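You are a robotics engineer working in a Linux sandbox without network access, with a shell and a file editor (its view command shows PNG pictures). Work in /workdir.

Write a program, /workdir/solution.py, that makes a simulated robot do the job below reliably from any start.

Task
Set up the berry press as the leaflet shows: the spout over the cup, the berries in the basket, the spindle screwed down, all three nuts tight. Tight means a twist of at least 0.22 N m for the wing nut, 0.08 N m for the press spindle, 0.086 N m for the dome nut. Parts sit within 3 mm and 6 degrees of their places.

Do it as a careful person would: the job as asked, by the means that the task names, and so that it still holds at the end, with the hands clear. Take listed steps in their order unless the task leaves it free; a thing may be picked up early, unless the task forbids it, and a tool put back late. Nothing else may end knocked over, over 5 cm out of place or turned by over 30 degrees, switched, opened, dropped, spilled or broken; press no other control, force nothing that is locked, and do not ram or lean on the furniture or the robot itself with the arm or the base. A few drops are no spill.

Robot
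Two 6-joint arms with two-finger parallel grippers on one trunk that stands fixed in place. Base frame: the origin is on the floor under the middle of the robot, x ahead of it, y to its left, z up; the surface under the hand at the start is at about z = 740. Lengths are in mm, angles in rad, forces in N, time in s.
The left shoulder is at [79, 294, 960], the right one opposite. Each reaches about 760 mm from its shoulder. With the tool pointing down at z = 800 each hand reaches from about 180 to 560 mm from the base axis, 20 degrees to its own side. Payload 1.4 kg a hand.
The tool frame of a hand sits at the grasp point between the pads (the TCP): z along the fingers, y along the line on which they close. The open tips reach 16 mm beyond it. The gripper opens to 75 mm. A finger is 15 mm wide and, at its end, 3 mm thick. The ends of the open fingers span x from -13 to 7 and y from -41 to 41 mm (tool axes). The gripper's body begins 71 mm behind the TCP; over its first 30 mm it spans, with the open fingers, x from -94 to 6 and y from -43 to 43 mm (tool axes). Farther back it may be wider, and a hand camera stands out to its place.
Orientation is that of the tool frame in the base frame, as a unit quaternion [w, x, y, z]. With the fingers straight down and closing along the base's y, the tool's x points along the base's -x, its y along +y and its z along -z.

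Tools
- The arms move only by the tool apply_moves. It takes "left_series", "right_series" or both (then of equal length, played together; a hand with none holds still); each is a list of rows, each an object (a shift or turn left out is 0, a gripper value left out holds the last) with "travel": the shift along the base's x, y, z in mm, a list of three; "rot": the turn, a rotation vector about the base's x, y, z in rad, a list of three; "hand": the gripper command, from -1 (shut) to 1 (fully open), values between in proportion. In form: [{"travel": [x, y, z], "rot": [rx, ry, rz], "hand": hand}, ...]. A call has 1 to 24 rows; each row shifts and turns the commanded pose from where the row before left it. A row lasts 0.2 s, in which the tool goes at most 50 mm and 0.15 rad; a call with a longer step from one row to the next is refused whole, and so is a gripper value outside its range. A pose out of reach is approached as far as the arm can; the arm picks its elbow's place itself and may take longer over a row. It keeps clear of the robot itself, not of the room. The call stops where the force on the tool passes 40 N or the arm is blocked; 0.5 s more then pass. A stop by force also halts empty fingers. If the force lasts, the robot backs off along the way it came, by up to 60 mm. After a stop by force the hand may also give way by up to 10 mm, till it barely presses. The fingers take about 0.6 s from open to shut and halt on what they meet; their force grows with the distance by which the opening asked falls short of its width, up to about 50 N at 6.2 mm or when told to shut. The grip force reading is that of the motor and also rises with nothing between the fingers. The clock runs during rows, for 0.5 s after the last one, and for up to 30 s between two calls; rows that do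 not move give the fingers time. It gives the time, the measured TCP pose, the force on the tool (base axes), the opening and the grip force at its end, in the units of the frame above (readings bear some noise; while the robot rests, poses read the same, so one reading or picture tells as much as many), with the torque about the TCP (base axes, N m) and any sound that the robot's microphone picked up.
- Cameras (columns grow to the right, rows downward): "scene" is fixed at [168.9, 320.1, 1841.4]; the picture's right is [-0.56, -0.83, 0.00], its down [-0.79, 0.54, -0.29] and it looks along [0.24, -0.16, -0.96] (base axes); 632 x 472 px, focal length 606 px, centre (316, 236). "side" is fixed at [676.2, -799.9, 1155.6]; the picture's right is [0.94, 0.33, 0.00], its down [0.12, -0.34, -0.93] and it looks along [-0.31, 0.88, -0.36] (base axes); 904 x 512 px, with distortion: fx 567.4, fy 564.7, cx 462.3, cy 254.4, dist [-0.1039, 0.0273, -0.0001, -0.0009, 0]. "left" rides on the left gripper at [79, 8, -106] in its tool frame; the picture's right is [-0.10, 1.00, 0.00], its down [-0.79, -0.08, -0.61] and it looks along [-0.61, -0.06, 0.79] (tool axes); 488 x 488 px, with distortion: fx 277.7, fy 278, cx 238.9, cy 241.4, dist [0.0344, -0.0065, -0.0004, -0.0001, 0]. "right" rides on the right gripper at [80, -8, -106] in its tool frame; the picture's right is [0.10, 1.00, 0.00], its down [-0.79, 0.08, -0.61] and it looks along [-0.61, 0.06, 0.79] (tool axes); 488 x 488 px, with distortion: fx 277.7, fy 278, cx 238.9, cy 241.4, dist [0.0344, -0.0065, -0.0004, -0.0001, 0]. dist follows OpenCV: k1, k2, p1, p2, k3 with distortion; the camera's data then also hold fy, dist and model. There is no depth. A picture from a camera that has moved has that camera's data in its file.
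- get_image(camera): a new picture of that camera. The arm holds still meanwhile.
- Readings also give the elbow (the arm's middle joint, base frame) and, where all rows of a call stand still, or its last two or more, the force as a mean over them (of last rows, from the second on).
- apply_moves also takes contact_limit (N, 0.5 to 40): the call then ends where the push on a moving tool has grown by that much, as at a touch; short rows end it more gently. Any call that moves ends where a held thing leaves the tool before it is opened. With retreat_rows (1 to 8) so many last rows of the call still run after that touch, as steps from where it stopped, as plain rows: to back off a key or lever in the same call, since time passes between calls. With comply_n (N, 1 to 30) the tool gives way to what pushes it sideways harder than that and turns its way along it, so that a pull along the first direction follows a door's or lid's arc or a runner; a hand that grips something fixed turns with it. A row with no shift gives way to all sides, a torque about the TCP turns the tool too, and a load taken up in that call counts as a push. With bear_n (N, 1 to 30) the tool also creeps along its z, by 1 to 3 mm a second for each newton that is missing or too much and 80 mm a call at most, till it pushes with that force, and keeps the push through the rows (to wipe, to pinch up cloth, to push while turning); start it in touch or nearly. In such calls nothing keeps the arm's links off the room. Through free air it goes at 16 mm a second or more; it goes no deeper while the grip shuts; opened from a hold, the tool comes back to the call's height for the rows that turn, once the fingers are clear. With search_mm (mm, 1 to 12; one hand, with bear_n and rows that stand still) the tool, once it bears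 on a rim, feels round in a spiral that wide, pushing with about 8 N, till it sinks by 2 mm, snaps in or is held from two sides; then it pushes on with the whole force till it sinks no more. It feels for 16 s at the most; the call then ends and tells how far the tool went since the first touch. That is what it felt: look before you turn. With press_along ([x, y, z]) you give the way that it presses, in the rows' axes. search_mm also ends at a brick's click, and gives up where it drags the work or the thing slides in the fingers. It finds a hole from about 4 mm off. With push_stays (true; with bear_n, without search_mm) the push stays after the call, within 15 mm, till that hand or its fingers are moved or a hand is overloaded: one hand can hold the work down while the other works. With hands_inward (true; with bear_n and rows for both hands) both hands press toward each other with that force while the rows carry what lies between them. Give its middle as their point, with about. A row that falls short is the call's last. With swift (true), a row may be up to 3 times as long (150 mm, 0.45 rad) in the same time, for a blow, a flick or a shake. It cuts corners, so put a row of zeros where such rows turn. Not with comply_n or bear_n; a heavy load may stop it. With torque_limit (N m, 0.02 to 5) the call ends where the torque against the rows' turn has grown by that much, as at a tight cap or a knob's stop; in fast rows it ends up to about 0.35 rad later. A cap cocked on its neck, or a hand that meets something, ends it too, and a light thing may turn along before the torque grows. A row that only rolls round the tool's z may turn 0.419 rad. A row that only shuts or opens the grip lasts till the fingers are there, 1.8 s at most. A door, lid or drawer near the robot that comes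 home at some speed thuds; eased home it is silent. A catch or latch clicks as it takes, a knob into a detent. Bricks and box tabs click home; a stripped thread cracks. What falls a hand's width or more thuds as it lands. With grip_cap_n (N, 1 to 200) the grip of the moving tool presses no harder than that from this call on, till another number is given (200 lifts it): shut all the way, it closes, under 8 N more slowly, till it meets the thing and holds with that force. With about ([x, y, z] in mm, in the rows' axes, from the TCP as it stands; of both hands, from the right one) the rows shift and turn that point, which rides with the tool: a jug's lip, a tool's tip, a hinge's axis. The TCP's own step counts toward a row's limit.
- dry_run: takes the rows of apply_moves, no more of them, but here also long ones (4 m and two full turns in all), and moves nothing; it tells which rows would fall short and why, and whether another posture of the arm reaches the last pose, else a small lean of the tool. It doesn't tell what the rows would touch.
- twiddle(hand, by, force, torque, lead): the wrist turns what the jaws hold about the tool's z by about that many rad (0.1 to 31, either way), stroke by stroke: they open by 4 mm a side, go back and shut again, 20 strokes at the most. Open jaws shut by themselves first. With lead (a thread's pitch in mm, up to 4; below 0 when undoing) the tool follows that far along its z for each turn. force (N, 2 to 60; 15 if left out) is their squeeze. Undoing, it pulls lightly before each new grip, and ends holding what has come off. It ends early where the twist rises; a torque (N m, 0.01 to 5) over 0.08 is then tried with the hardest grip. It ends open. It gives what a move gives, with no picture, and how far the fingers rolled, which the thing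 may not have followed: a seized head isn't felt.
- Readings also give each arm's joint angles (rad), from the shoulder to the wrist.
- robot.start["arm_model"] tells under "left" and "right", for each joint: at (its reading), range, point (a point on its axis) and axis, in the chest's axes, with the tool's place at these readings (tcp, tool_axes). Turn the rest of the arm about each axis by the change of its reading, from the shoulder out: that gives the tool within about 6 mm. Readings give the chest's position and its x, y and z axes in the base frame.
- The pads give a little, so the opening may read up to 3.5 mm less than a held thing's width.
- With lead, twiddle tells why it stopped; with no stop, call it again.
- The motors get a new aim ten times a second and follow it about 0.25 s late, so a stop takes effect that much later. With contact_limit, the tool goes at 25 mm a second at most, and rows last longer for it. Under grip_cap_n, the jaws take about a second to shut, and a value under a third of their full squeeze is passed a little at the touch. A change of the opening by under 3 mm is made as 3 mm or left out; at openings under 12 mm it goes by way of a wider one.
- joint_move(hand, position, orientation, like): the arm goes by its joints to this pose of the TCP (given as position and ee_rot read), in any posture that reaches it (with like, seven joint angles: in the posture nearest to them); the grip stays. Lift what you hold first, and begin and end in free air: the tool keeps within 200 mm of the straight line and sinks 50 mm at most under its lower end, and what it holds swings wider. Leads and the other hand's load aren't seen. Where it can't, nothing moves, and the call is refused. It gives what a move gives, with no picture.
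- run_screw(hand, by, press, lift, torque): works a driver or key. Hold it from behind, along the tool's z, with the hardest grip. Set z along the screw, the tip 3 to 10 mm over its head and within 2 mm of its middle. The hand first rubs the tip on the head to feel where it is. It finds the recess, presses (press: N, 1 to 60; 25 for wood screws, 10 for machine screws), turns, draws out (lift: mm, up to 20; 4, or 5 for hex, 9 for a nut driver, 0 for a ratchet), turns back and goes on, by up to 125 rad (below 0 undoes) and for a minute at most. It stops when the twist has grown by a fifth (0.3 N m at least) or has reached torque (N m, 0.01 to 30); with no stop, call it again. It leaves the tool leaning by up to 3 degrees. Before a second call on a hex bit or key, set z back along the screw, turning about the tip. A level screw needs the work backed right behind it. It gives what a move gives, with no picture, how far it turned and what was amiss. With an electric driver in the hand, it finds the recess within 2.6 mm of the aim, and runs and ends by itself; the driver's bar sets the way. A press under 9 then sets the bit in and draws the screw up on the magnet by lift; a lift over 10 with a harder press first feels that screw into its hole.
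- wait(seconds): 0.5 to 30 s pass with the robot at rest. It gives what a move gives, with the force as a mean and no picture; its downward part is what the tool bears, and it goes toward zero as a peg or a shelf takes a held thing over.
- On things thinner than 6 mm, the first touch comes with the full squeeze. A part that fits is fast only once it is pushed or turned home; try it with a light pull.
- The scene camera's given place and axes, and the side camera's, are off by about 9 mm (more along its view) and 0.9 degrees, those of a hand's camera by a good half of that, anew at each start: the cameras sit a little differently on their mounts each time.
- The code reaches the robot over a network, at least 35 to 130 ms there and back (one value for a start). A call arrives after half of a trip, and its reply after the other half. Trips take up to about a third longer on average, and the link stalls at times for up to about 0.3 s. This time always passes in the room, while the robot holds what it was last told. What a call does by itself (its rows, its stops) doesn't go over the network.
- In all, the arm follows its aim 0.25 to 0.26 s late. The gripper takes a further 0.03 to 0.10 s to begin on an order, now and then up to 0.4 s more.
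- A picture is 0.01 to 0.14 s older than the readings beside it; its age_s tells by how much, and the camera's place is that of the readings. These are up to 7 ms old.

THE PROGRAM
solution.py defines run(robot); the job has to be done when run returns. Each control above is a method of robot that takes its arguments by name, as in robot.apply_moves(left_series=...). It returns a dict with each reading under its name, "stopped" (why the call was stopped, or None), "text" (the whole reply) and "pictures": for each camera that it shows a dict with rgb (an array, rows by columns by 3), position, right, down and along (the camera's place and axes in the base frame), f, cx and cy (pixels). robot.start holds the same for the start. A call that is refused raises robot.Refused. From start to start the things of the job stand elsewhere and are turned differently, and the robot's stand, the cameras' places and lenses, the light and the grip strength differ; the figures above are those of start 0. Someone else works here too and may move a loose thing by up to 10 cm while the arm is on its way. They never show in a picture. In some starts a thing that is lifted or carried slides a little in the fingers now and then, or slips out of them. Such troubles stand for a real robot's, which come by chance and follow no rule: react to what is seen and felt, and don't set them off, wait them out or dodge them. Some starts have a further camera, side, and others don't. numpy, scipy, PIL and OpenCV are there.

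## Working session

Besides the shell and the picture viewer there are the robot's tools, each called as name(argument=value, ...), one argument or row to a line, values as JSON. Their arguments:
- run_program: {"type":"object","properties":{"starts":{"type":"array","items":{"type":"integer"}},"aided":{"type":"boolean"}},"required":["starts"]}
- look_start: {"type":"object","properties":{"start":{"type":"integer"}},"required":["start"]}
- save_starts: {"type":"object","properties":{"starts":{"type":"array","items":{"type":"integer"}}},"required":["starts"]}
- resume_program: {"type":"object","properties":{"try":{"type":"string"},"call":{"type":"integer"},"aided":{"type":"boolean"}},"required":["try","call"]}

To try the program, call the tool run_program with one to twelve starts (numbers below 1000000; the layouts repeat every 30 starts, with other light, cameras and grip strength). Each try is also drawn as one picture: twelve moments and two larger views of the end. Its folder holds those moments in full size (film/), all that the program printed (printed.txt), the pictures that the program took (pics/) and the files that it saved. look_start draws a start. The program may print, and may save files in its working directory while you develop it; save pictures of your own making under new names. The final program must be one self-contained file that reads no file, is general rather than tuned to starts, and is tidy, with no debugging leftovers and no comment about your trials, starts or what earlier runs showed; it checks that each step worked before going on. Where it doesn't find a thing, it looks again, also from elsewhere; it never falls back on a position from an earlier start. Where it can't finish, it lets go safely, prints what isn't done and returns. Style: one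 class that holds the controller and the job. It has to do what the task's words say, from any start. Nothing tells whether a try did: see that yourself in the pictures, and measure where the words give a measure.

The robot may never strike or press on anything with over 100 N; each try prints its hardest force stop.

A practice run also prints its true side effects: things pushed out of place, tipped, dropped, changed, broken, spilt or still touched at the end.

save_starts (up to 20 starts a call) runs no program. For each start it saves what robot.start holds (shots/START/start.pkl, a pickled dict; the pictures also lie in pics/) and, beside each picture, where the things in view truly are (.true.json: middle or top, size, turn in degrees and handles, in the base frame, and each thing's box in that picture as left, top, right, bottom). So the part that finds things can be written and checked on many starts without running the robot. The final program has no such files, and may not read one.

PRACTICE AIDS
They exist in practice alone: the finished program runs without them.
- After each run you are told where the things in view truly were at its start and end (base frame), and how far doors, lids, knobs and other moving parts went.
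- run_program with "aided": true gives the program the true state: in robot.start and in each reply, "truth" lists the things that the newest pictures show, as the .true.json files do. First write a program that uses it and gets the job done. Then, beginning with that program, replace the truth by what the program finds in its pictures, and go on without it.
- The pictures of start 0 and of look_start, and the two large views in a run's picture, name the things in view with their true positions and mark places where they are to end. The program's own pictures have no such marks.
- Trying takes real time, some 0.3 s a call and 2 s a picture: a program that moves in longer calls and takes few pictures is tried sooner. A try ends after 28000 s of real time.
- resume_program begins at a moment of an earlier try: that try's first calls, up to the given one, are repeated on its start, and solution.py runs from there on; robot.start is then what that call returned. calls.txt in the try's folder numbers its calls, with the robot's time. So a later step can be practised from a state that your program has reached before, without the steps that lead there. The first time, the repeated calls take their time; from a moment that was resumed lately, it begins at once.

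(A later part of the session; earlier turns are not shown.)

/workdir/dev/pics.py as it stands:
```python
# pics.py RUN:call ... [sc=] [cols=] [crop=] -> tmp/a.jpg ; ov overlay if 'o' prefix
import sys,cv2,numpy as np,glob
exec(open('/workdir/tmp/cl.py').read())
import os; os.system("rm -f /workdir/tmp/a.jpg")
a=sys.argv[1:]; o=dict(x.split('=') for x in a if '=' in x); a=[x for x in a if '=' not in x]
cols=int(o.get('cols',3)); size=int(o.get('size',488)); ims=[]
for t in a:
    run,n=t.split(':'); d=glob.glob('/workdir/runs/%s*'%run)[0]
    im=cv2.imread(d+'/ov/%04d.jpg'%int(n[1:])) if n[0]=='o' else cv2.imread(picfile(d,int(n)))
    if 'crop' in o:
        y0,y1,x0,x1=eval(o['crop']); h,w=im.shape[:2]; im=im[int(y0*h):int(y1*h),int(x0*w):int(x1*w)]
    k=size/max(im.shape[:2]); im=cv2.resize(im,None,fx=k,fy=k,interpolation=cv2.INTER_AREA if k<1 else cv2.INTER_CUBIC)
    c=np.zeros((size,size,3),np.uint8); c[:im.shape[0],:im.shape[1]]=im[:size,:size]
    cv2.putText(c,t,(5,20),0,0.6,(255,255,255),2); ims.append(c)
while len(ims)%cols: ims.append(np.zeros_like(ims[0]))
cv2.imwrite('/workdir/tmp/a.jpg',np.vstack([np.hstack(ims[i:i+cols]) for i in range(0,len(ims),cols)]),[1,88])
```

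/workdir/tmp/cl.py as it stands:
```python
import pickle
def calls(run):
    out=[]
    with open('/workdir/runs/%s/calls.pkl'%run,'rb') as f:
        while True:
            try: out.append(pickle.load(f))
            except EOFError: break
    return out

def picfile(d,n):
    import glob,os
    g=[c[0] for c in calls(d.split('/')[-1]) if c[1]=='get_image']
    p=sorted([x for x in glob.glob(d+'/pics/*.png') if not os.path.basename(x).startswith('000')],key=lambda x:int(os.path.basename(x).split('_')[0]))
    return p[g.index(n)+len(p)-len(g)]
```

```bash
cd /workdir && cat src/p3_vision.py
```

```text
# ---------------------------------------------------------------- pictures

class View:
    """A picture with the pose of its camera, and the means to fit known solids to it."""

    def __init__(self, picture, T=None):
        axes = np.stack([picture["right"], picture["down"], picture["along"]], 1)
        self.T = pose(rot_nearest(axes), picture["position"]) if T is None else T
        self.focal = np.array([picture["f"], picture.get("fy", picture["f"])])
        self.centre = np.array([picture["cx"], picture["cy"]])
        self.dist = np.array(picture.get("dist", np.zeros(5)), float)
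        self.rgb = np.asarray(picture["rgb"])
        self.smooth = cv2.GaussianBlur(self.rgb.astype(np.float32), (0, 0), 0.6)
        self.blockers = [([ROBOT], pose())]
        self.strengths, self.levels = None, {}

    def coarser(self, factor):
        """The same view with pixels that are about this many times as large."""
        factor = 1.3 ** max(round(np.log(factor) / np.log(1.3)), 0)
        if factor not in self.levels:
            view = self.levels[factor] = copy(self)
            view.smooth = cv2.resize(self.smooth, None, fx=1 / factor, fy=1 / factor, interpolation=cv2.INTER_AREA)
            view.focal, view.centre, view.strengths = self.focal / factor, (self.centre + 0.5) / factor - 0.5, None
        self.levels[factor].T = self.T
        return self.levels[factor]

    def project(self, points):
        local = (np.asarray(points, float) - self.T[:3, 3]) @ self.T[:3, :3]
        depth = np.maximum(local[..., 2], 1e-3)
        x, y = local[..., 0] / depth, local[..., 1] / depth
        r = np.minimum(x * x + y * y, 3)
        k1, k2, p1, p2, k3 = self.dist
        g = 1 + r * (k1 + r * (k2 + r * k3))
        u, v = x * g + 2 * p1 * x * y + p2 * (r + 2 * x * x), y * g + p1 * (r + 2 * y * y) + 2 * p2 * x * y
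        return np.stack([u, v], -1) * self.focal + self.centre

    def inside(self, pixels, margin=3):
        return ((pixels > margin) & (pixels < np.array(self.smooth.shape[1::-1]) - 1 - margin)).all(-1)

    def tints(self, points):
        """Brightness, redness and blueness, as logarithms, toward a grid of points; NaN beyond the picture."""
        pixels = self.project(points).astype(np.float32)
        red, green, blue = np.moveaxis(np.log(cv2.remap(self.smooth, pixels, None, cv2.INTER_LINEAR) + 10), -1, 0)
        return np.where(self.inside(pixels)[..., None], np.stack([green, red - green, blue - green], -1), np.nan)

    def behind(self, things, points):
        """Which of the points are hidden by any of the things, given as (solids, pose)."""
        hit = np.zeros(points.shape[:-1], bool)
        for solids, T in things:
            back = inv(T)
            hit[~hit] = hidden(solids, apply(back, points[~hit]), apply(back, self.T[:3, 3]))
        return hit

    def samples(self, solids, T, others=()):
        """The visible edge points of solids at T: points, pixels, normals in the picture, weights."""
        eye = self.T[:3, 3]
        local_eye = apply(inv(T), eye)
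        rows = np.vstack([solid.edges(local_eye) for solid in solids])
        points = apply(T, rows[:, :3])
        pixels = self.project(points)
        seen = self.inside(pixels) & ((points - eye) @ self.T[:3, 2] > 15)
        seen[seen] = ~self.behind([(solids, T), *self.blockers, *others], points[seen])
        rows, pixels = rows[seen], pixels[seen]
        tangent = self.project(apply(T, rows[:, :3] + 0.2 * rows[:, 3:6])) - pixels
        length = norm(tangent, axis=1) + 1e-9
        normals = np.stack([tangent[:, 1], -tangent[:, 0]], 1) / length[:, None]
        return points[seen], pixels, normals, rows[:, 6] * np.minimum(5 * length, 1)

    def nearest_edges(self, pixels, normals, spread):
        """For each pixel, how far along its normal the likeliest edge lies, and how clear it is."""
        reach = np.ceil(2.2 * spread)
        steps = np.arange(-reach - 0.5, reach + 0.6, 0.5)
        colour = 0
        for aside in (-1.2, 0, 1.2):
            grid = pixels[:, None] + steps[:, None] * normals[:, None] + aside * (normals[:, None, ::-1] * (-1, 1))
            colour = colour + cv2.remap(self.smooth, grid.astype(np.float32), None, cv2.INTER_LINEAR,
                                        borderMode=cv2.BORDER_REPLICATE) / 3
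        slope = (colour[:, 2:] - colour[:, :-2]) / (colour.mean(1, keepdims=True) + 15)
        grey = slope.mean(2, keepdims=True)
        g = np.sqrt(grey[..., 0] ** 2 + 3 * ((slope - grey) ** 2).sum(2))
        left, mid, right, steps = g[:, :-2], g[:, 1:-1], g[:, 2:], steps[2:-2]
        peak = mid * ((mid >= left) & (mid > right))
        best = np.arange(len(g)), (peak / (peak + 0.12) * np.exp(-0.5 * (steps / spread) ** 2)).argmax(1)
        bend = np.minimum(left[best] - 2 * mid[best] + right[best], -1e-6)
        distance = steps[best[1]] + 0.25 * np.clip((left[best] - right[best]) / bend, -1, 1)
        return distance, peak[best] ** 2 / (peak[best] ** 2 + 0.07 ** 2)

    def fit(self, solids, T, mean, covariance, others=(), spreads=(3, 2, 1.5, 1.2, 1, 1)):
        """Refines the pose T, given the covariance of its offset from mean.

        Returns the pose, the covariance that is left, and the share of the visible edges that was
        found. Edges may all seem a little too far out or in, which is allowed for as a seventh unknown.
        """
        prior = np.zeros((7, 7))
        prior[:6, :6], prior[6, 6] = inv(covariance), 1 / 0.15 ** 2
        for spread in spreads:
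            points, pixels, normals, weights = self.samples(solids, T, others)
            if len(points) < 12:
                return T, covariance, 0.0
            distance, clear = self.nearest_edges(pixels, normals, spread)
            G = np.stack([((self.project(points + 0.01 * e) - pixels) * normals).sum(1) * 100 for e in np.eye(3)], 1)
            outward = pixels - pixels.mean(0)
            swell = (outward * normals).sum(1) / norm(outward, axis=1).mean()
            J = np.column_stack([G, np.cross(points - T[:3, 3], G), swell])
            x, x0 = np.zeros(7), np.append(offset(T, mean), 0)
            for _ in range(5):
                trust = weights * clear / (1 + (2 * (distance - J @ x) / spread) ** 2) ** 1.5 / spread ** 2
                left = inv(J.T * trust @ J + prior)
                x = left @ (J.T * trust @ distance - prior @ x0)
            T = nudged(T, x[:6])
        found = weights * clear * np.exp(-0.5 * ((distance - J @ x) / 0.8) ** 2)
        return T, left[:6, :6], found.sum() / weights.sum()

    def hunt(self, solids, T, mean, covariance, others):
        """Like fit, for a large thing whose pose is doubtful: the best fit from many leans and turns round T."""
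        leans = np.arange(-5, 5.1, 2.5) * DEG
        poses = [nudged(T, np.array([0, 0, 0, *turn])) for turn in product(leans, leans, leans[::2])]
        found = self.coarser(2.2).search(solids, poses, disc_of_shifts(30, 3, (-16, 0, 16)), others)
        fits = [self.fit(solids, start, mean, covariance, others, (5, 4, 3, 2, 1.5, 1, 1)) for _, start in found[:6]]
        return max(fits, key=lambda fit: fit[2], default=(T, covariance, 0.0))

    def fit_askew(self, solids, T, turn, others):
        """The best fit of solids that may be well aside of the pose T, raised or leaning: (pose, share of edges found)."""
        poses = [turned(T, T[:3, 3], 0.11 * lean) for lean in (0 * UP, *np.eye(3)[:2], *-np.eye(3)[:2])]
        found = self.search(solids, poses, disc_of_shifts(11, 1, (0, 3, 6)), others)
        covariance = np.diag([3, 3, 3, 0.06, 0.06, turn]) ** 2
        fits = [self.fit(solids, start, start, covariance, others)[::2] for _, start in found[:3]]
        return max(fits, key=lambda fit: fit[1], default=(T, 0.0))

    def edge_strengths(self):
        """How clear an edge lies at each pixel, for each of twelve directions of its normal."""
        if self.strengths is None:
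            image = cv2.GaussianBlur(self.smooth, (0, 0), 0.5)
            level = cv2.GaussianBlur(image, (0, 0), 3) + 15
            slopes = [cv2.Sobel(image, cv2.CV_32F, dx, 1 - dx, scale=1 / 8) / level for dx in (1, 0)]
            greys = [s.mean(2, keepdims=True) for s in slopes]
            gx, gy = (np.concatenate([g, 1.73 * (s - g)], 2) for s, g in zip(slopes, greys))
            xx, yy, xy = (gx * gx).sum(2), (gy * gy).sum(2), (gx * gy).sum(2)
            turns = [(float(np.cos(a)), float(np.sin(a))) for a in np.arange(12) * PI / 12]
            across = [np.sqrt(np.maximum(c * c * xx + s * s * yy + 2 * c * s * xy, 0)) for c, s in turns]
            clean = [np.maximum(across[k] - 1.5 * across[k - 6], 0) for k in range(12)]
            self.strengths = np.stack([cv2.GaussianBlur(g / (g + 0.04), (0, 0), 1.0) for g in clean])
        return self.strengths

    def search(self, solids, poses, shifts, others=(), most=160, least=5):
        """The best of the shifts for each of the poses, as (score, pose), the best first."""
        strengths, found = self.edge_strengths(), []
        for T in poses:
            points, _, normals, weights = self.samples(solids, T, others)
            if len(points) < 12:
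                continue
            some = np.linspace(0, len(points) - 1, min(most, len(points))).astype(int)
            bins = np.rint(np.arctan2(normals[some, 1], normals[some, 0]) * 12 / PI).astype(int) % 12
            pixels = np.rint(self.project(points[some] + shifts[:, None])).astype(int)
            u, v = (np.clip(pixels[..., i], 0, strengths.shape[2 - i] - 1) for i in (0, 1))
            scores = strengths[bins, v, u] @ weights[some] / (weights[some].sum() + least)
            found.append((scores.max(), shifted(T, shifts[scores.argmax()])))
        return sorted(found, key=lambda item: -item[0])

    def judge(self, part, T, share, others):
        """The log odds that a part lies at T, from the share of its edges found and the colours in and round it."""
        eye, corners = self.T[:3, 3], apply(T, part.points)
        shadow = eye + (corners - eye) * ((eye[2] - TABLE) / np.maximum(eye[2] - corners[:, 2:], 0.4 * (eye[2] - TABLE)))
        low, high = shadow.min(0)[:2], shadow.max(0)[:2]
        step = max(1.0, (high - low).max() / 70)
        grid = grid_of(flat(*(low + high) / 2, z=TABLE - 1), *(high - low) / 2 + 30 * step, step)
        tints = self.tints(grid)
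        inside, clear = self.behind([(part.solids, T)], grid), np.isfinite(tints[..., 0])
        near = cv2.distanceTransform(np.uint8(~inside), cv2.DIST_L2, 3) * step < 14 + 0.1 * part.radius
        clear[near] &= ~self.behind([*self.blockers, *others], grid[near])
        body, rim = inside & clear, near & ~inside & clear
        if body.sum() < 20 or rim.sum() < 20:
            return -np.inf
        contrast = contrasts(tints)
        alike = likeness(contrast, part.tint)
        stray = norm((contrast[body].mean(0) - part.tint) / ((0.13, 0.022, 0.03) + (0, 0.12, 0.17) * np.abs(part.tint)))
        colours = (5 * alike[body].mean() - 4 * min(alike[rim].sum() / body.sum(), 1) - 1.2 * min(stray, 6)
                   + 4.2 * woodiness(contrast[rim], 0, 0.08).mean() - 5.4)
        return 13.5 * (share - SHARES[part.kind]) + colours * (0.35 if part.kind == "basket" else 1)

    def shown(self, part, T, others):
        """The share of a part at T that is in the picture and behind nothing else."""
        points = apply(T, part.cloud)
        return (self.inside(self.project(points)) & ~self.behind([*self.blockers, *others], points)).mean()

    def grain(self, point):
        """The size of a pixel at a point."""
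        return norm(point - self.T[:3, 3]) / self.focal[0]

    def blobs(self, part, grid, contrast, others, most=10):
        """The places on the table at which the colour is most like a part's, from a grid of contrasts 3 mm apart."""
        scale = max(0.15 * (18 if part.kind == "spindle" else min(part.radius, 25 + 0.25 * part.radius)), 1.33)
        alike = likeness(contrast, part.tint).astype(np.float32)
        middle, n = cv2.GaussianBlur(alike, (0, 0), scale), part.radius / 3 + part.top / 6 + scale
        ways = [np.rint(n * rot_z(k * PI / 12)[:2, 0]).astype(int) for k in range(12)]
        through = np.max([np.minimum(np.roll(middle, way, (0, 1)), np.roll(middle, -way, (0, 1))) for way in ways], 0)
        response = middle - 0.5 * cv2.GaussianBlur(alike, (0, 0), 2.5 * scale) - 0.7 * through
        peaks = (response == cv2.dilate(response, np.ones((int(5 * scale) | 1,) * 2))) & (response > 0.1)
        points, eye = grid[peaks][np.argsort(-response[peaks])], self.T[:3, 3]
        points = points[~self.behind([*self.blockers, *others], points)][:most]
        return eye + (points - eye) * (1 - 0.4 * part.top / (eye[2] - TABLE))

    def match(self, part, point, reach, others):
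        """How a part lies best on the table within reach of a point, and how at quite another turn: (odds, pose)."""
        grain = self.grain(point)
        step, period = max(part.radius / 20, 1.2, grain, reach / 25), 2 * PI / part.yaws
        yaws = np.arange(0, period, min(2 * step / part.radius, 0.25)) if part.yaws < 24 else [0]
        coarse = self.coarser(step / grain / 1.3)
        covariance = np.diag([5, 5, 3, 0.01, 0.01, 0.1 if part.yaws < 24 else 0.001]) ** 2
        found = coarse.search(part.solids, [flat(*point[:2], yaw) @ part.rest for yaw in yaws], disc_of_shifts(reach, step), others, 100)
        matches = []
        while found and len(matches) < 2:
            start = found[0][1]
            T = coarse.fit(part.solids, start, start, covariance, others, (2, 1.5, 1))[0]
            T, _, share = self.fit(part.solids, T, start, covariance, others)
            matches.append((self.judge(part, T, share, others), T))
            if matches[0][0] < -2:
                break
            if part.kind == "pan" and len(matches) == 1:
                return self.spouts(part, T, covariance, others)
            found = [item for item in found if abs(wrap(offset(item[1], T)[5], period)) > period / 4]
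        return matches

    def match_near(self, part, T, others):
        """How a part lies best close to the pose T, which may be a little off in every way: (odds, pose)."""
        turns = np.arange(-2, 3) * 0.05 if part.yaws < 24 else [0]
        found = self.search(part.solids, [turned(T, T[:3, 3], turn * UP) for turn in turns], disc_of_shifts(24, 1.5, (-6, 0, 6)), others)
        if not found:
            return -np.inf, T
        covariance = np.diag([12, 12, 4, 0.02, 0.02, 0.1 if part.yaws < 24 else 0.001]) ** 2
        T, _, share = self.fit(part.solids, found[0][1], T, covariance, others)
        odds = max(self.judge(part, T, share, others), 20 * (share - 0.68))
        return odds - 3 * (part.kind == "pan"), T

    def shows_colour(self, part, points, others):
        """Whether those of a grid of points on a part that are in view mostly have its colour."""
        wood = wood_tint(self.tints(grid_of(flat(*points[0, 0, :2]), 240, 240, 8)))
        tints = self.tints(points)[~self.behind([*self.blockers, *others], points)][:, 1:] - wood
        tints = tints[np.isfinite(tints[:, 0])]
        dbg("   colour", len(tints), np.median(tints, 0) if len(tints) else None)
        return len(tints) > 25 and np.median(tints @ unit(part.tint[1:])) > 0.5 * norm(part.tint[1:])

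    def spout_turns(self, pan, T, span, others):
        """A pan whose bowl lies at T, turned by up to span: (score of the spout's edges, pose), the best first."""
        turns = [T @ pose(rot_z(yaw)) for yaw in np.arange(-span, span, min(span / 25, 0.04))]
        return self.search(pan.solids[1:], turns, np.zeros((1, 3)), [*others, (pan.solids[:1], T)], least=40)

    def spouts(self, pan, T, covariance, others):
        """Matches for a pan whose bowl lies at T, with the two likeliest turns of its spout."""
        found, matches = self.spout_turns(pan, T, PI, others), []
        while found and len(matches) < 2:
            T, _, share = self.fit(pan.solids, found[0][1], found[0][1], covariance, others)
            matches.append((min(self.judge(pan, T, share, others), 0.5 + 30 * max(found[0][0] - 0.15, 0)), T))
            found = [item for item in found if abs(offset(item[1], T)[5]) > 0.5]
        return matches


def disc_of_shifts(radius, step, heights=(0,)):
    ticks = np.arange(-(radius // step), radius // step + 1) * step
    return np.array([(x, y, z) for x in ticks for y in ticks for z in heights if np.hypot(x, y) <= radius], float)


def grid_of(T, half_x, half_y, step):
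    """Points on the x-y plane of the pose T, rows along x and columns along y."""
    x, y = np.meshgrid(np.arange(-half_x, half_x + 1, step), np.arange(-half_y, half_y + 1, step), indexing="ij")
    return apply(T, np.stack([x, y, 0 * x], -1))


def wood_tint(tints):
    """The table's redness and blueness in this light, from tints that mostly show it."""
    tint = np.array(WOOD)
    for spread in (0.12, 0.07, 0.05, 0.05):
        weights = woodiness(tints, tint, spread)
        tint = (np.nansum(tints[..., 1:] * weights[..., None], (0, 1)) + WOOD) / (weights.sum() + 1)
    return tint


def woodiness(tints, tint, spread=0.05):
    """How much each of the tints is like the table's, from 0 to 1."""
    return np.nan_to_num(np.exp(-0.5 * (((tints[..., 1:] - tint) / (0.7 * spread, spread)) ** 2).sum(-1)))


def contrasts(tints):
    """A grid of tints less those of the bare table round each."""
    weights = woodiness(tints, wood_tint(tints))[..., None] + 1e-9
    sums = np.dstack([np.nan_to_num(tints) * weights, weights])
    sums = cv2.resize(cv2.GaussianBlur(sums[::2, ::2], (0, 0), 6), sums.shape[1::-1]) + 0.01 * sums.sum((0, 1)) / weights.sum()
    return tints - sums[..., :3] / sums[..., 3:]


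def likeness(contrast, tint):
    """How likely each contrast is to come from a thing of this tint, rather than from the table or something else."""
    spread, grain = (0.35, 0.045, 0.06) + (0, 0.35, 0.4) * np.abs(tint), np.array([0.15, 0.025, 0.035])
    own = np.exp(-0.5 * (((contrast - tint) / spread) ** 2).sum(-1))
    table = np.exp(-0.5 * ((contrast / grain) ** 2).sum(-1)) * (spread / grain).prod()
    return np.nan_to_num(own / (own + table + 0.03))


def find_table(view, step=6):
    """The spot of the table top, with its x pointing away from the robot, from its colour and its edges."""
    tint = wood_tint(view.tints(grid_of(flat(520, 0), 160, 350, step)))
    rows, columns = (2 * TABLE_HALF / step).astype(int)
    best = (-np.inf,)
    for yaw in np.arange(-75, 75, 1.0) * DEG:
        grid = grid_of(flat(0, 0, yaw) @ pose(p=(550, 0, 0)), 600, 1000, step)
        tints = view.tints(grid)
        votes = np.where(np.isnan(tints[..., 0]), 0, np.minimum(woodiness(tints, tint), 0.4) - 0.1)
        score = cv2.blur(votes, (columns, rows), borderType=cv2.BORDER_CONSTANT)
        for axis, length, apart in ((0, (columns, 2), rows), (1, (2, rows), columns)):
            slope = np.nan_to_num(norm(np.gradient(tints * (1, 2, 2), axis=axis), axis=2))
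            edge = cv2.blur(np.minimum(slope, 0.15), length, borderType=cv2.BORDER_CONSTANT)
            score += 0.25 * (np.roll(edge, apart // 2, axis) + np.roll(edge, -apart // 2, axis))
        best = max(best, (score.max(), *grid.reshape(-1, 3)[score.argmax(), :2], yaw))
    return np.array(best[1:])
```

```bash
cd /workdir && f(){ grep -v "   find \|stroke\|regrip\|  step\|LOOK" runs/054_start$1/out.txt | grep -B$3 -A$4 -m1 "$2" | cut -c1-190; echo -----; }; f 171 "was blocked" 14 22; f 171 "dome does not go in" 40 22 | grep -v "   see"
```

```text
   see 0111 basket share 0.55 chi 0.0 [-0.41 -0.09 -0.08  0.02 -0.01 -0.  ] 
   see 0111 berries share 0.72 chi 0.0 [ 0.69 -0.3   1.02  0.55 -0.38  0.  ] 
   see 0111 berries share 0.72 chi 0.0 [ 0.58 -0.07 -0.06  1.05 -0.81 -0.  ] 
   seen [ 1.01 -2.5  42.01  0.08 -0.55 -0.58]
   hunt 0.59 0.59
   see 0114 frame share 0.59 chi 1.8 [ 0.92  1.02  0.04 -0.07 -0.04  0.16] 
   colour 204 [0.44 0.48]
   SEAT berries [  0.    -0.     0.     0.     0.   -45.29]
CHECKPOINT berries_done call 114 t 267.1
cpu 105
PLAN plate left last lean 35 35 [0.3  0.21 2.09 0.11 1.57 0.06] 267.1
   pinpoint [(4.1, array([-7.73,  2.66,  0.  ])), (1.9, array([-7.7 ,  2.67,  0.  ]))]
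   see 0117 plate share 0.51 chi 22.1 [ 0.28 -0.52  8.61 -1.14 -0.4  -3.77] 
   touch [-0.16  0.36  0.41]
   !! call 119 apply_moves stopped: stopped in row 2 (left hand): the arm was blocked (hand on something outside); the commanded pose is now the measured one
Trouble: the left arm was stopped: stopped in row 2 (left hand): the arm was blocked (hand on something outside); the commanded pose is now the measured one
PLAN plate left last lean 35 35 [0.3  0.21 2.09 0.11 1.57 0.06] 285.6
   pinpoint [(4.7, array([ 3.35, -5.18,  0.  ])), (2.6, array([ 3.37, -5.15,  0.  ]))]
   see 0127 plate share 0.57 chi 8.7 [ 0.14 -0.37  4.78 -0.67 -0.13 -2.23] 
   touch [-0.01 -0.06 -0.06]
   at grasp [ 0.17 -1.85  0.   -0.57  0.09 -0.23]
   gap 20.8 [-0.5  -3.28  1.9  -1.01  0.14 -0.38] [ 2.6 -4.   1. ]
   vantage 119 119 [0. 0. 0.]
   hunt 0.54 0.57
   see 0134 frame share 0.54 chi 5.9 [-1.22  2.47 -1.07 -0.06  0.11  0.19] 
   hunt 0.55 0.55
   see 0135 frame share 0.55 chi 4.8 [-0.76  2.23 -0.67 -0.06  0.06  0.18] 
   see 0135 basket share 0.56 chi 0.0 [-0.23  0.5   0.26  0.01  0.12 -0.  ] 
   see 0135 plate share 0.19 chi 0.0 [-0.45  0.59 -0.24 -0.17 -0.43  0.  ] 
   see 0135 plate share 0.57 chi 0.0 [-1.48  0.    0.56 -0.2   0.32 -0.  ] 
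   SLID [ 3.23 -0.94 -4.24 -0.2   0.32 -0.  ]
   line up [-4.74  3.07  3.16  0.11 -0.17  0.18]
   hunt 0.54 0.54
   see 0137 frame share 0.54 chi 5.6 [-0.04  1.9  -0.42 -0.1  -0.19  0.26] 
   see 0137 basket share 0.51 chi 0.0 [ 0.01 -0.04  0.43  0.04 -0.   -0.  ] 
   see 0137 plate share 0.55 chi 0.0 [-0.25  0.06  0.1   0.03  0.09 -0.  ] 
   see 0137 plate share 0.55 chi 0.0 [-0.25  0.06  0.1   0.03  0.09 -0.  ] 
-----
   pull 34.9 4.45
   pecked [-3.29 -5.75  6.34]
   work in -5 0 [-3.29 -5.75  6.34  0.26  0.08 -0.11] entry 7.1 [1.7 1.9 0.6]
   pecked [-0.31  2.78  6.87]
   work in 2.5 2.2 [-0.31  2.78  6.87  0.22 -0.26 -0.15] entry 7.1 [1.2 0.9 0.6]
   pull 40.1 5.13
   pecked [2.08 0.17 8.86]
   work in 2.5 -2.2 [ 2.08  0.17  8.86  0.58 -0.19 -0.12] entry 7.1 [0.8 2.3 1.8]
   pull 43.1 5.48
   pecked [-3.81 -3.02 12.69]
   work in -2.5 2.2 [-3.81 -3.02 12.69  0.67 -0.41  0.21] entry 7.1 [0.9 0.4 0.5]
   pecked [ 0.03 -3.48  5.68]
   work in -2.5 -2.2 [ 0.03 -3.48  5.68  0.07 -0.3   0.15] entry 7.1 [2.1 2.9 1. ]
Trouble: the dome does not go in
   pull 41.6 5.35
   put [ 2.67  2.43  0.22  0.63 -0.51 -0.12] [ 0.3 -1.2  3.5]
PLAN dome left last lean 15 15 [0.31 0.23 1.56 0.98 1.62 0.37] 1296.4
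   pinpoint [(5.0, array([-6.23,  3.42,  0.  ])), (3.0, array([-6.31,  3.52,  0.  ]))]
   touch [-1.02  1.21  2.69]
   at grasp [-1.19 -0.36  0.71 -0.08  0.02  0.02]
   gap 17.8 [-1.34 -1.18  2.02 -0.28  0.11 -0.1 ] [0.1 0.  0.1]
   vantage 222 222 [0. 0. 0.]
   line up [-2.52  1.38  0.03 -0.08  0.69  0.38]
   pecked [ 0.4  -0.25  5.87]
   work in 0 0 [ 0.4  -0.25  5.87 -0.4  -0.02  0.17] entry 7.1 [ 2.8 -1.   5. ]
-----
```

```bash
cd /workdir && f(){ grep -v "   find \|stroke\|regrip\|  step\|LOOK" runs/054_start$1/out.txt | grep -B$3 -A$4 -m1 "$2" | cut -c1-170; echo -----; }; f 167 "pan does not sit" 26 26 | grep -v "see [0-9]* frame"; f 170 "pan does not sit" 22 26| grep -v "see [0-9]* frame"
```

```text
   spout 0.02 19.2
   see 0098 pan share 0.70 chi 0.0 [-0.61 -0.32  0.59 -0.5  -1.68  0.01] 
   spout 0.02 19.2
   see 0098 pan share 0.70 chi 0.0 [-1.22  0.57  0.27  1.81  0.11  0.01] 
   line up [1.23 0.19 2.87 0.67 1.55 0.39]
   pecked [ 1.52 -0.4   3.3 ]
   sink 2.9905842728257994 [-0.4  0.3  1.4]
   work in 0 0 [ 0.69 -1.6   2.99 -0.43 -0.88  0.08] entry 6.3 [-0.4  0.3  1.4]
   spout 0.03 13.6
   see 0103 pan share 0.69 chi 0.0 [-1.66  0.63 -2.71 -0.02 -0.73 -0.06] 
   spout 0.04 13.6
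   see 0103 pan share 0.69 chi 0.0 [-0.65 -0.39  0.64 -0.01 -0.84 -0.06] 
   seen [ 0.09 -1.01  0.56  0.02  0.1  -0.08]
   centre [-0.04  0.53]
   spout 0.16 -19.3
   see 0106 pan share 0.70 chi 0.0 [ 0.16 -1.    0.8   0.05 -0.    1.94] 
   askew 0.70 0.70 [-0.01  0.    0.01  0.02  0.01  0.14]
   spout 0.33 0.0
   see 0109 pan share 0.70 chi 0.0 [ 0.51 -0.97  0.01  0.08  0.05 -3.34] 
   askew 0.70 0.70 [ 0.05 -0.03 -0.06 -0.05 -0.02 -0.05]
   SEAT pan [ 0.34 -1.04  0.01  0.09  0.   -3.41]
Trouble: the pan does not sit right
   spout 0.33 0.0
   see 0117 pan share 0.71 chi 0.0 [ 0.1  -0.05 -0.11 -0.    0.01 -0.08] 
   SEAT pan [ 0.43 -1.11 -0.1   0.01  0.   -3.49]
PLAN pan left last lean 25 25 [0.57 0.7  1.53 0.52 1.83 0.73] 305.9
   land [-0.55 -0.56  0.38]
   at grasp [ 0.55  0.56 -0.38  0.18  0.19  0.17]
   gap 4.1 [ 0.36  0.66 -0.08  0.18  0.19  0.17] [-0.5  0.7  0.1]
   vantage 153 153 [0. 0. 0.]
   spout 0.32 0.8
   see 0126 pan share 0.70 chi 0.0 [ 0.48  0.72  0.04 -0.42 -0.21  0.76] 
   spout 0.32 0.8
   see 0126 pan share 0.69 chi 0.0 [-0.54  0.41 -0.05 -0.44 -0.24  0.74] 
   line up [-0.68 -1.11  1.3   0.54  0.17 -0.7 ]
   pecked [ 2.35 -2.51  3.56]
   work in 0 0 [-1.37 -1.14 -0.47  0.2   0.62  0.14] entry 6.3 [-2.9  1.9  1.2]
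   spout 0.31 3.2
   see 0129 pan share 0.70 chi 0.0 [ 0.54  0.77  0.77 -0.92 -0.56  1.32] 
   spout 0.31 0.8
   see 0129 pan share 0.70 chi 0.0 [-1.54  0.17 -0.79 -1.51  2.32  1.1 ] 
   seen [-1.14 -0.54  0.36 -0.25  0.16  0.77]
   centre [0.29 0.25]
-----
   spout 0.34 0.8
   see 0067 pan share 0.46 chi 0.0 [-0.26  0.36  2.32 -0.57  1.59  0.29] 
   spout 0.33 0.0
   see 0067 pan share 0.52 chi 0.0 [-0.07  0.83 -0.02 -0.46  1.43 -2.03] 
   seen [-2.73  2.19 -0.06 -1.06  2.27  1.65]
   pecked [-0.88 -1.59  2.03]
   work in 0 0 [-0.5  -2.09  0.16 -0.33  0.51  0.07] entry 6.3 [0.9 0.1 3.2]
   hunt 0.59 0.62
   spout 0.34 0.0
   see 0072 pan share 0.50 chi 0.0 [-0.5   0.43  1.59 -0.06  1.52 -0.16] 
   spout 0.34 0.0
   see 0072 pan share 0.52 chi 0.0 [ 0.09  0.05 -1.44  0.35  1.6  -0.61] 
   seen [-0.4  -2.21 -0.55  0.34  0.42 -0.36]
   centre [0.36 0.89]
   hunt 0.59 0.59
   spout 0.47 0.0
   see 0076 pan share 0.68 chi 0.0 [-0.95 -0.63 -0.45  0.01 -0.   -3.56] 
   askew 0.68 0.69 [-0.04 -0.11 -0.06 -0.05  0.1  -0.16]
   SEAT pan [ 0.63 -0.95 -0.45  0.01  0.   -4.98]
Trouble: the pan does not sit right
   spout 0.39 0.0
   see 0084 pan share 0.62 chi 0.0 [-0.1   0.19  0.75 -0.21 -0.14 -0.56] 
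   askew 0.62 0.62 [-0.57  0.43  1.14 -0.08  0.08 -0.08]
   SEAT pan [ 0.44 -1.06  0.3   0.25  0.   -5.54]
PLAN pan left last lean 35 35 [ 0.62  0.65  1.71  0.19  1.45 -0.13] 205.8
   land [-0.3  -2.16  0.41]
   at grasp [ 0.3   2.16 -0.41  0.11  0.08  0.22]
   gap 4.2 [ 2.07  1.05  0.63  0.05 -0.45  0.03] [ 0.9 -1.2 -0.4]
   vantage 119 119 [0. 0. 0.]
   spout 0.40 0.0
   see 0093 pan share 0.51 chi 0.0 [ 0.11 -0.19  0.89 -0.29 -0.46  2.21] 
   spout 0.42 0.0
   see 0093 pan share 0.55 chi 0.0 [-1.18  0.11  0.02 -0.09 -0.58  2.24] 
   line up [-1.7   0.47  0.48  0.12  0.37 -2.21]
   spout 0.41 0.0
   see 0095 pan share 0.55 chi 0.0 [-1.12  0.17  1.17 -0.06 -0.58  2.29] 
   spout 0.42 0.0
   see 0095 pan share 0.54 chi 0.0 [-1.13  0.19 -0.02 -0.05 -0.59  2.3 ] 
   line up [ 2.19  2.16 -0.29 -0.02  0.11  0.54]
   pecked [ 0.4  -0.56  2.28]
   work in 0 0 [-1.88 -0.85  0.07 -0.06  0.4   0.02] entry 6.3 [-0.9  0.4  2.3]
-----
```

```bash
cd /workdir && sed -n '/disc_done/,/basket_done/p' runs/054_start178/out.txt | grep -v "hunt" | cut -c1-130 | head -90; sed -n '/pan_done/,/disc_done/p' runs/054_start178/out.txt | cut -c1-130 | tail -22
```

```text
CHECKPOINT disc_done call 93 t 228.3
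cpu 88
PLAN basket left last lean 15 15 [ 0.6   0.72  1.35  0.83  1.47 -0.36] 228.3
   pinpoint [(5.1, array([-0.7 , -0.41,  0.  ])), (3.0, array([-0.62, -0.5 ,  0.  ]))]
   see 0096 basket share 0.63 chi 0.5 [ 0.26 -0.3   0.52  0.16 -0.05  0.21] 
   land [ 0.11  0.41 -0.09]
   at grasp [-0.11 -0.41  0.09 -0.03  0.23  0.11]
   gap 59.7 [-0.01 -0.61  0.19 -0.03  0.23  0.11] [-1.   0.  -0.1]
   vantage 230 230 [0. 0. 0.]
   see 0101 frame share 0.67 chi 2.0 [-1.25 -0.86  0.17 -0.25  0.25 -0.06] 
   see 0102 frame share 0.66 chi 2.1 [-1.2  -0.7   0.49 -0.22  0.24 -0.05] 
   see 0102 disc share 0.78 chi 0.0 [-0.59 -0.72 -0.05 -0.04 -0.05  0.  ] 
   see 0102 basket share 0.73 chi 0.0 [ 0.22  0.43 -0.57  0.51 -0.25  0.  ] 
   see 0102 basket share 0.72 chi 0.0 [-0.37  1.29  0.48  0.51 -0.24 -0.  ] 
   line up [-2.59  1.63 -1.54 -0.51  0.55  0.1 ]
   pecked [-0.36 -0.22  9.12]
   work in 0 0 [-0.75 -0.61  8.73  0.05 -0.19 -0.22] entry 9.2 [-1.8  1.1  1.8]
   see 0105 frame share 0.65 chi 0.9 [-1.1   0.08 -0.53 -0.04  0.26 -0.09] 
   see 0105 basket share 0.71 chi 0.0 [ 0.12  0.46 -0.62  0.61 -0.11  0.  ] 
   see 0105 basket share 0.71 chi 0.0 [-0.47  1.31  0.44  0.61 -0.11  0.  ] 
   seen [-0.83 -1.11  9.68 -0.02 -0.09 -0.17]
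   pecked [-0.15  0.74  9.5 ]
   work in 0 0 [-0.64 -0.06  9.4   0.23  0.2   0.12] entry 9.2 [ 1.3 -0.8  2.8]
   see 0110 frame share 0.66 chi 0.7 [-1.07 -0.03 -0.41  0.02  0.24 -0.05] 
   see 0110 basket share 0.70 chi 0.0 [ 0.21  0.32 -0.65  0.53 -0.17  0.  ] 
   see 0110 basket share 0.70 chi 0.0 [-0.38  1.2   0.43  0.53 -0.18 -0.  ] 
   seen [-0.66  0.27  9.73  0.09  0.13  0.09]
   pecked [ 2.15 -4.3   8.77]
   work in 2.5 0 [ 1.45 -4.    8.18  0.05 -0.27 -0.28] entry 9.2 [-3.7  2.   2.4]
   see 0115 frame share 0.66 chi 1.2 [-1.28 -0.32  0.   -0.04  0.19 -0.17] 
   see 0115 disc share 0.63 chi 0.0 [-0.69  1.24 -0.13 -0.02 -0.01  0.  ] 
   see 0115 basket share 0.57 chi 0.0 [-0.47  0.07 -0.1   1.1   0.77 -0.  ] 
   see 0115 basket share 0.70 chi 0.0 [-0.13  0.79  0.69  0.13 -0.33 -0.  ] 
   seen [ 2.6  -5.69  8.94  0.69  0.73 -0.15]
   pecked [-0.99  1.79 10.68]
   work in -2.5 0 [-1.68  1.19 10.27 -0.24  0.43 -0.24] entry 9.2 [ 0.6 -0.3  4.9]
   see 0120 frame share 0.66 chi 0.2 [-0.45 -0.   -0.38  0.01  0.09  0.05] 
   see 0120 basket share 0.58 chi 0.0 [-0.44  0.29  0.15  0.79  0.56 -0.  ] 
   see 0120 basket share 0.70 chi 0.0 [ 0.15  0.29  0.7  -0.41 -0.67 -0.  ] 
   seen [-2.4   1.41 10.62 -0.6   0.3  -0.45]
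   pecked [2.27 0.87 9.29]
   work in 0 2 [ 1.27  0.26  9.17 -0.24  0.42  0.24] entry 9.2 [-0.2  0.6  3.9]
   see 0125 frame share 0.66 chi 0.6 [-0.95 -0.11 -0.38 -0.02  0.21  0.07] 
   see 0125 basket share 0.62 chi 0.0 [-0.57  1.39  0.51  1.13  0.49 -0.  ] 
   see 0125 basket share 0.72 chi 0.0 [ 0.27  0.17  0.71 -0.56 -0.8  -0.  ] 
   seen [ 1.08  1.57 10.98  0.14  0.22  0.21]
   pecked [-2.07 -1.11  9.32]
   work in 0 -2 [-1.77 -1.52  8.99 -0.04  0.54 -0.1 ] entry 9.2 [-2.1  1.8  2.7]
   see 0130 frame share 0.66 chi 0.6 [-0.8  -0.17 -0.51 -0.04  0.2  -0.02] 
   see 0130 basket share 0.72 chi 0.0 [-0.57  1.32 -0.59  1.68  0.78 -0.  ] 
   see 0130 basket share 0.72 chi 0.0 [ 0.28 -0.03  0.71 -0.77 -0.83  0.  ] 
   seen [-1.93 -1.52  9.85  0.53  0.84 -0.01]
   pecked [ 0.48 -0.73  8.82]
   work in 0 0 [ 0.28 -1.13  8.82 -0.29 -0.06 -0.33] entry 9.2 [-4.9  2.9  1.3]
   see 0135 frame share 0.66 chi 0.6 [-0.83 -0.25 -0.41 -0.    0.18  0.05] 
   see 0135 basket share 0.72 chi 0.0 [-0.55  1.32 -0.64  1.7   0.75 -0.  ] 
   see 0135 basket share 0.72 chi 0.0 [ 0.31  0.    0.76 -0.76 -0.87 -0.  ] 
   seen [ 0.23 -0.75  9.38 -0.32 -0.07 -0.41]
   pecked [ 3.28 -5.    9.26]
   work in 5 0 [ 2.88 -4.7   8.85 -0.01  0.3  -0.28] entry 9.2 [ 1.6 -0.6  3.5]
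   see 0140 frame share 0.65 chi 0.5 [-0.63 -0.24 -0.27 -0.03  0.18 -0.06] 
   see 0140 disc share 0.42 chi 0.0 [-0.89  2.3  -0.25 -0.06 -0.02  0.  ] 
   see 0140 basket share 0.55 chi 0.0 [-0.8   0.48  0.03  1.64  1.11  0.  ] 
   see 0140 basket share 0.72 chi 0.0 [ 0.07  0.43 -0.3   0.76  0.1  -0.  ] 
   seen [ 3.64 -7.79  9.56 -0.04  0.65 -0.15]
   pecked [-1.04  3.99 10.42]
   work in -5 0 [-2.63  3.09 10.61 -0.17  0.22  0.15] entry 9.2 [ 0.5 -0.6  2.7]
   see 0145 frame share 0.67 chi 0.3 [-0.48 -0.1   0.02 -0.03  0.13  0.  ] 
   see 0145 basket share 0.62 chi 0.0 [-0.69  0.5  -0.07  1.57  1.06  0.  ] 
   see 0145 basket share 0.74 chi 0.0 [-0.35  0.98  0.7   0.5  -0.01 -0.  ] 
   seen [-2.67  3.17 10.6  -0.24  0.21  0.08]
   pecked [ 4.31 -1.47  9.17]
   work in 2.5 2.2 [ 4.21 -2.87  9.15  0.16  0.    0.14] entry 9.2 [ 1.6 -0.1  3.1]
   see 0150 frame share 0.65 chi 0.2 [-0.44 -0.14  0.07  0.02  0.1   0.03] 
   see 0150 disc share 0.42 chi 0.0 [ 0.31  0.66 -0.05 -0.01  0.    0.  ] 
   see 0150 basket share 0.63 chi 0.0 [-1.03  1.63  0.48  1.77  1.09  0.  ] 
   see 0150 basket share 0.75 chi 0.0 [ 0.22  0.   -0.34  0.32 -0.02  0.  ] 
   seen [ 3.37 -2.   11.05  0.32  0.06  0.09]
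   pecked [-0.37 -2.61  8.94]
   work in 2.5 -2.2 [-0.47 -2.91  8.62 -0.03  0.09 -0.1 ] entry 9.2 [-1.5  0.7  4. ]
   see 0155 frame share 0.66 chi 0.4 [-0.6  -0.14 -0.34 -0.06  0.17 -0.01] 
   see 0155 basket share 0.57 chi 0.0 [-0.75  0.88  0.23  1.43  0.94 -0.  ] 
   see 0155 basket share 0.72 chi 0.0 [ 0.39 -0.1  -0.33  0.2  -0.2  -0.  ] 
   seen [-0.67 -2.89 10.62 -0.3  -0.13 -0.05]
   pecked [1.57 2.66 9.52]
   work in -2.5 2.2 [ 1.06  2.26  9.   -0.51 -0.    0.07] entry 9.2 [-6.2  3.7  1.3]
   see 0160 frame share 0.66 chi 0.5 [-0.12  0.54 -0.39  0.03  0.13  0.03] 
   see 0160 basket share 0.61 chi 0.0 [-0.62  0.36  0.15  1.13  0.86 -0.  ] 
   see 0160 basket share 0.75 chi 0.0 [ 0.41 -0.23 -0.34  0.05 -0.23 -0.  ] 
   seen [ 0.47  1.99 10.37 -0.89 -0.05  0.05]
   see 0085 disc share 0.76 chi 0.0 [ 0.21  0.1  -0.09  0.16 -2.25  0.  ] 
   see 0085 disc share 0.78 chi 0.0 [-0.83  0.03  0.57  0.19 -0.16 -0.  ] 
   line up [-1.22 -3.36 -0.93 -0.5   1.98 -0.01]
   see 0087 frame share 0.78 chi 1.9 [ 0.61 -0.51 -0.64 -0.11 -0.07  0.19] 
   spout 0.42 0.0
   see 0087 pan share 0.70 chi 0.0 [ 0.02 -0.    0.26 -0.04  0.09  0.04] 
   see 0087 disc share 0.72 chi 0.0 [ 0.21  0.16 -0.16  0.24 -2.17  0.  ] 
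   see 0087 disc share 0.75 chi 0.0 [ 0.26  0.09  0.1   0.13  0.3  -0.  ] 
   line up [ 2.58 -0.52  1.52 -0.19 -0.34  0.25]
   pecked [ 0.57 -1.23  4.41]
   work in 0 0 [-1.65 -0.92 -0.3   0.07  0.23 -0.16] entry 6.8 [-2.7  2.8  2.9]
   see 0090 frame share 0.77 chi 5.9 [-1.53 -2.   -0.89 -0.1   0.04 -0.07] 
   spout 0.43 0.0
   see 0090 pan share 0.70 chi 0.0 [-0.29  0.36  0.33  0.    0.02  0.27] 
   see 0090 disc share 0.75 chi 0.0 [-0.29  0.17  0.02  0.08 -1.82 -0.  ] 
   see 0090 disc share 0.77 chi 0.0 [ 0.33  0.13  0.02  0.    0.3  -0.  ] 
   seen [ 0.2   0.31  0.21 -0.09  0.48  0.07]
   centre [ 0.42 -0.47]
   see 0093 frame share 0.75 chi 1.1 [ 0.62 -1.28  0.6  -0.17 -0.1   0.14] 
   see 0093 disc share 0.79 chi 0.0 [ 0.4  -0.29 -0.37  0.04  0.23 -0.  ] 
   SEAT disc [ 0.4   0.28 -0.37  0.23  0.   60.  ]
CHECKPOINT disc_done call 93 t 228.3
```

```bash
cd /workdir && cat dev/pecks.py; sed -n '/disc_done/,/basket_done/p' runs/054_start178/out.txt | grep "PLAN\|work in\|seen\|Trouble\|SEAT\|sink" | cut -c1-130 | tail -42; python3 dev/pics.py 054_start178:o105 054_start178:o135 size=800 cols=2
```

```text
import sys,glob,re
for run in sorted(sum([glob.glob('/workdir/runs/%s*'%a) for a in sys.argv[1:]],[])):
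    out=[]; cur=None
    for l in open(run+'/out.txt'):
        m=re.match(r'PLAN (\w+(?: \d)?) (\w+) last lean (-?\d+) (-?\d+)',l)
        if m: cur=[m.group(1)[:4]+m.group(1)[4:].replace(' ','')*('wing' in l),m.group(4),0]; out.append(cur)
        if l.startswith('   work in'): cur[2]+=1
    print(run[-11:],' '.join('%s(%s)%d'%tuple(c) for c in out if c[2]>1), '| ones',sum(c[2]==1 for c in out))
   seen [-0.34  0.74  9.93 -0.26  0.39 -0.03]
   work in 0 -2 [-2.96 -0.9   9.31  0.06  0.43  0.14] entry 9.2 [-3.4  3.1  1.6]
   seen [-3.97 -0.9  10.07 -0.02  0.18  0.19]
   work in 0 0 [-0.06 -1.91  8.96 -0.56  0.34 -0.34] entry 9.2 [-0.8 -0.5  3.4]
   seen [-0.27 -2.19  9.73 -0.37 -0.21 -0.37]
   work in 5 0 [ 5.5   0.58  9.26 -0.43  0.15 -0.38] entry 9.2 [-2.4  1.7  1.9]
   seen [ 4.47  1.12  9.91 -0.83  1.58 -0.27]
   work in -5 0 [-6.32 -2.64  9.3  -0.12  0.5   0.16] entry 9.2 [-2.9  2.7  1.7]
   seen [-7.62 -3.54  9.88  0.14 -0.25 -0.08]
   work in 2.5 2.2 [ 2.68  1.85  9.24 -0.57 -0.01 -0.27] entry 9.2 [-0.1 -0.3  3.7]
   seen [ 3.44  2.77 10.14 -1.07  1.42 -0.1 ]
   work in 2.5 -2.2 [ 0.91 -3.72 -0.69  0.17  0.68  0.28] entry 9.2 [-0.8  0.5  0.8]
   seen [ 0.5  -3.98  0.19  0.25  0.29  0.16]
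   work in -2.5 2.2 [-3.99  1.19  9.46 -0.2   0.34 -0.14] entry 9.2 [-1.4  1.4  4.1]
   seen [-4.04  1.3   9.76 -0.11 -0.21 -0.1 ]
   sink -0.3670206948327177 [-1.8  1.2  2.6]
   work in -2.5 -2.2 [-0.94 -3.62 -0.37  0.02  0.03  0.4 ] entry 9.2 [-1.8  1.2  2.6]
   seen [-0.81 -3.56  0.28  0.15 -0.2   0.49]
Trouble: the basket does not go in
PLAN basket left last lean 15 15 [ 0.59  0.74  1.31  0.93  1.36 -0.88] 521.4
   work in 0 0 [-0.83 -1.33  9.   -0.62  0.19 -0.32] entry 9.2 [-1.3  1.4  3.1]
   seen [-1.44 -1.89  9.33 -0.73  0.12 -0.34]
   work in 0 0 [-0.54 -0.63  9.21 -0.39 -0.16 -0.05] entry 9.2 [-1.   1.2  1.1]
   seen [-0.44 -0.31  9.03 -0.56 -0.03 -0.15]
   work in 2.5 0 [ 0.38 -2.74  8.68 -0.15  0.12  0.24] entry 9.2 [-1.7  1.4  1.7]
   seen [ 0.42 -2.48  8.95 -0.8  -0.02  0.33]
   work in -2.5 0 [ 0.8   2.22  9.52 -0.48 -0.04  0.01] entry 9.2 [0.6 0.4 2.5]
   seen [ 0.54  1.88  9.17 -0.9   0.16 -0.02]
   work in 0 2 [-0.03 -0.9   9.09 -0.07  0.23  0.3 ] entry 9.2 [-2.1  2.   1.3]
   seen [ 0.47 -0.49  9.   -1.06  0.14  0.27]
   work in 0 -2 [-2.92  0.89  9.34  0.25  0.    0.12] entry 9.2 [-4.8  3.8  1.2]
   seen [-2.61  0.76  9.32 -0.44 -0.12  0.18]
   work in 0 0 [ 0.19  0.93  9.39  0.3  -0.16  0.27] entry 9.2 [-4.   3.6 -0.1]
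   seen [-0.08  0.97  9.37 -0.18 -0.11  0.29]
   work in 5 0 [-0.57 -5.18 -0.16  0.46  0.39  0.15] entry 9.2 [0.9 0.5 1.9]
   seen [-1.02 -6.06 -0.03  1.87  0.05 -0.05]
   work in -5 0 [ 0.53  3.11  8.79 -0.12  0.44 -0.33] entry 9.2 [-3.7  1.8  1.8]
   seen [ 0.61  2.41  9.18  0.35  0.67 -0.16]
   sink 0.16096757107038684 [-0.5  0.6  2.2]
   work in 2.5 2.2 [ 0.11 -3.47  0.16 -0.14  0.68  0.09] entry 9.2 [-0.5  0.6  2.2]
   seen [ 0.14 -1.94  0.28 -0.57  0.67  0.08]
   SEAT basket [  2.94   0.07   0.35   0.22   0.   -75.14]
```

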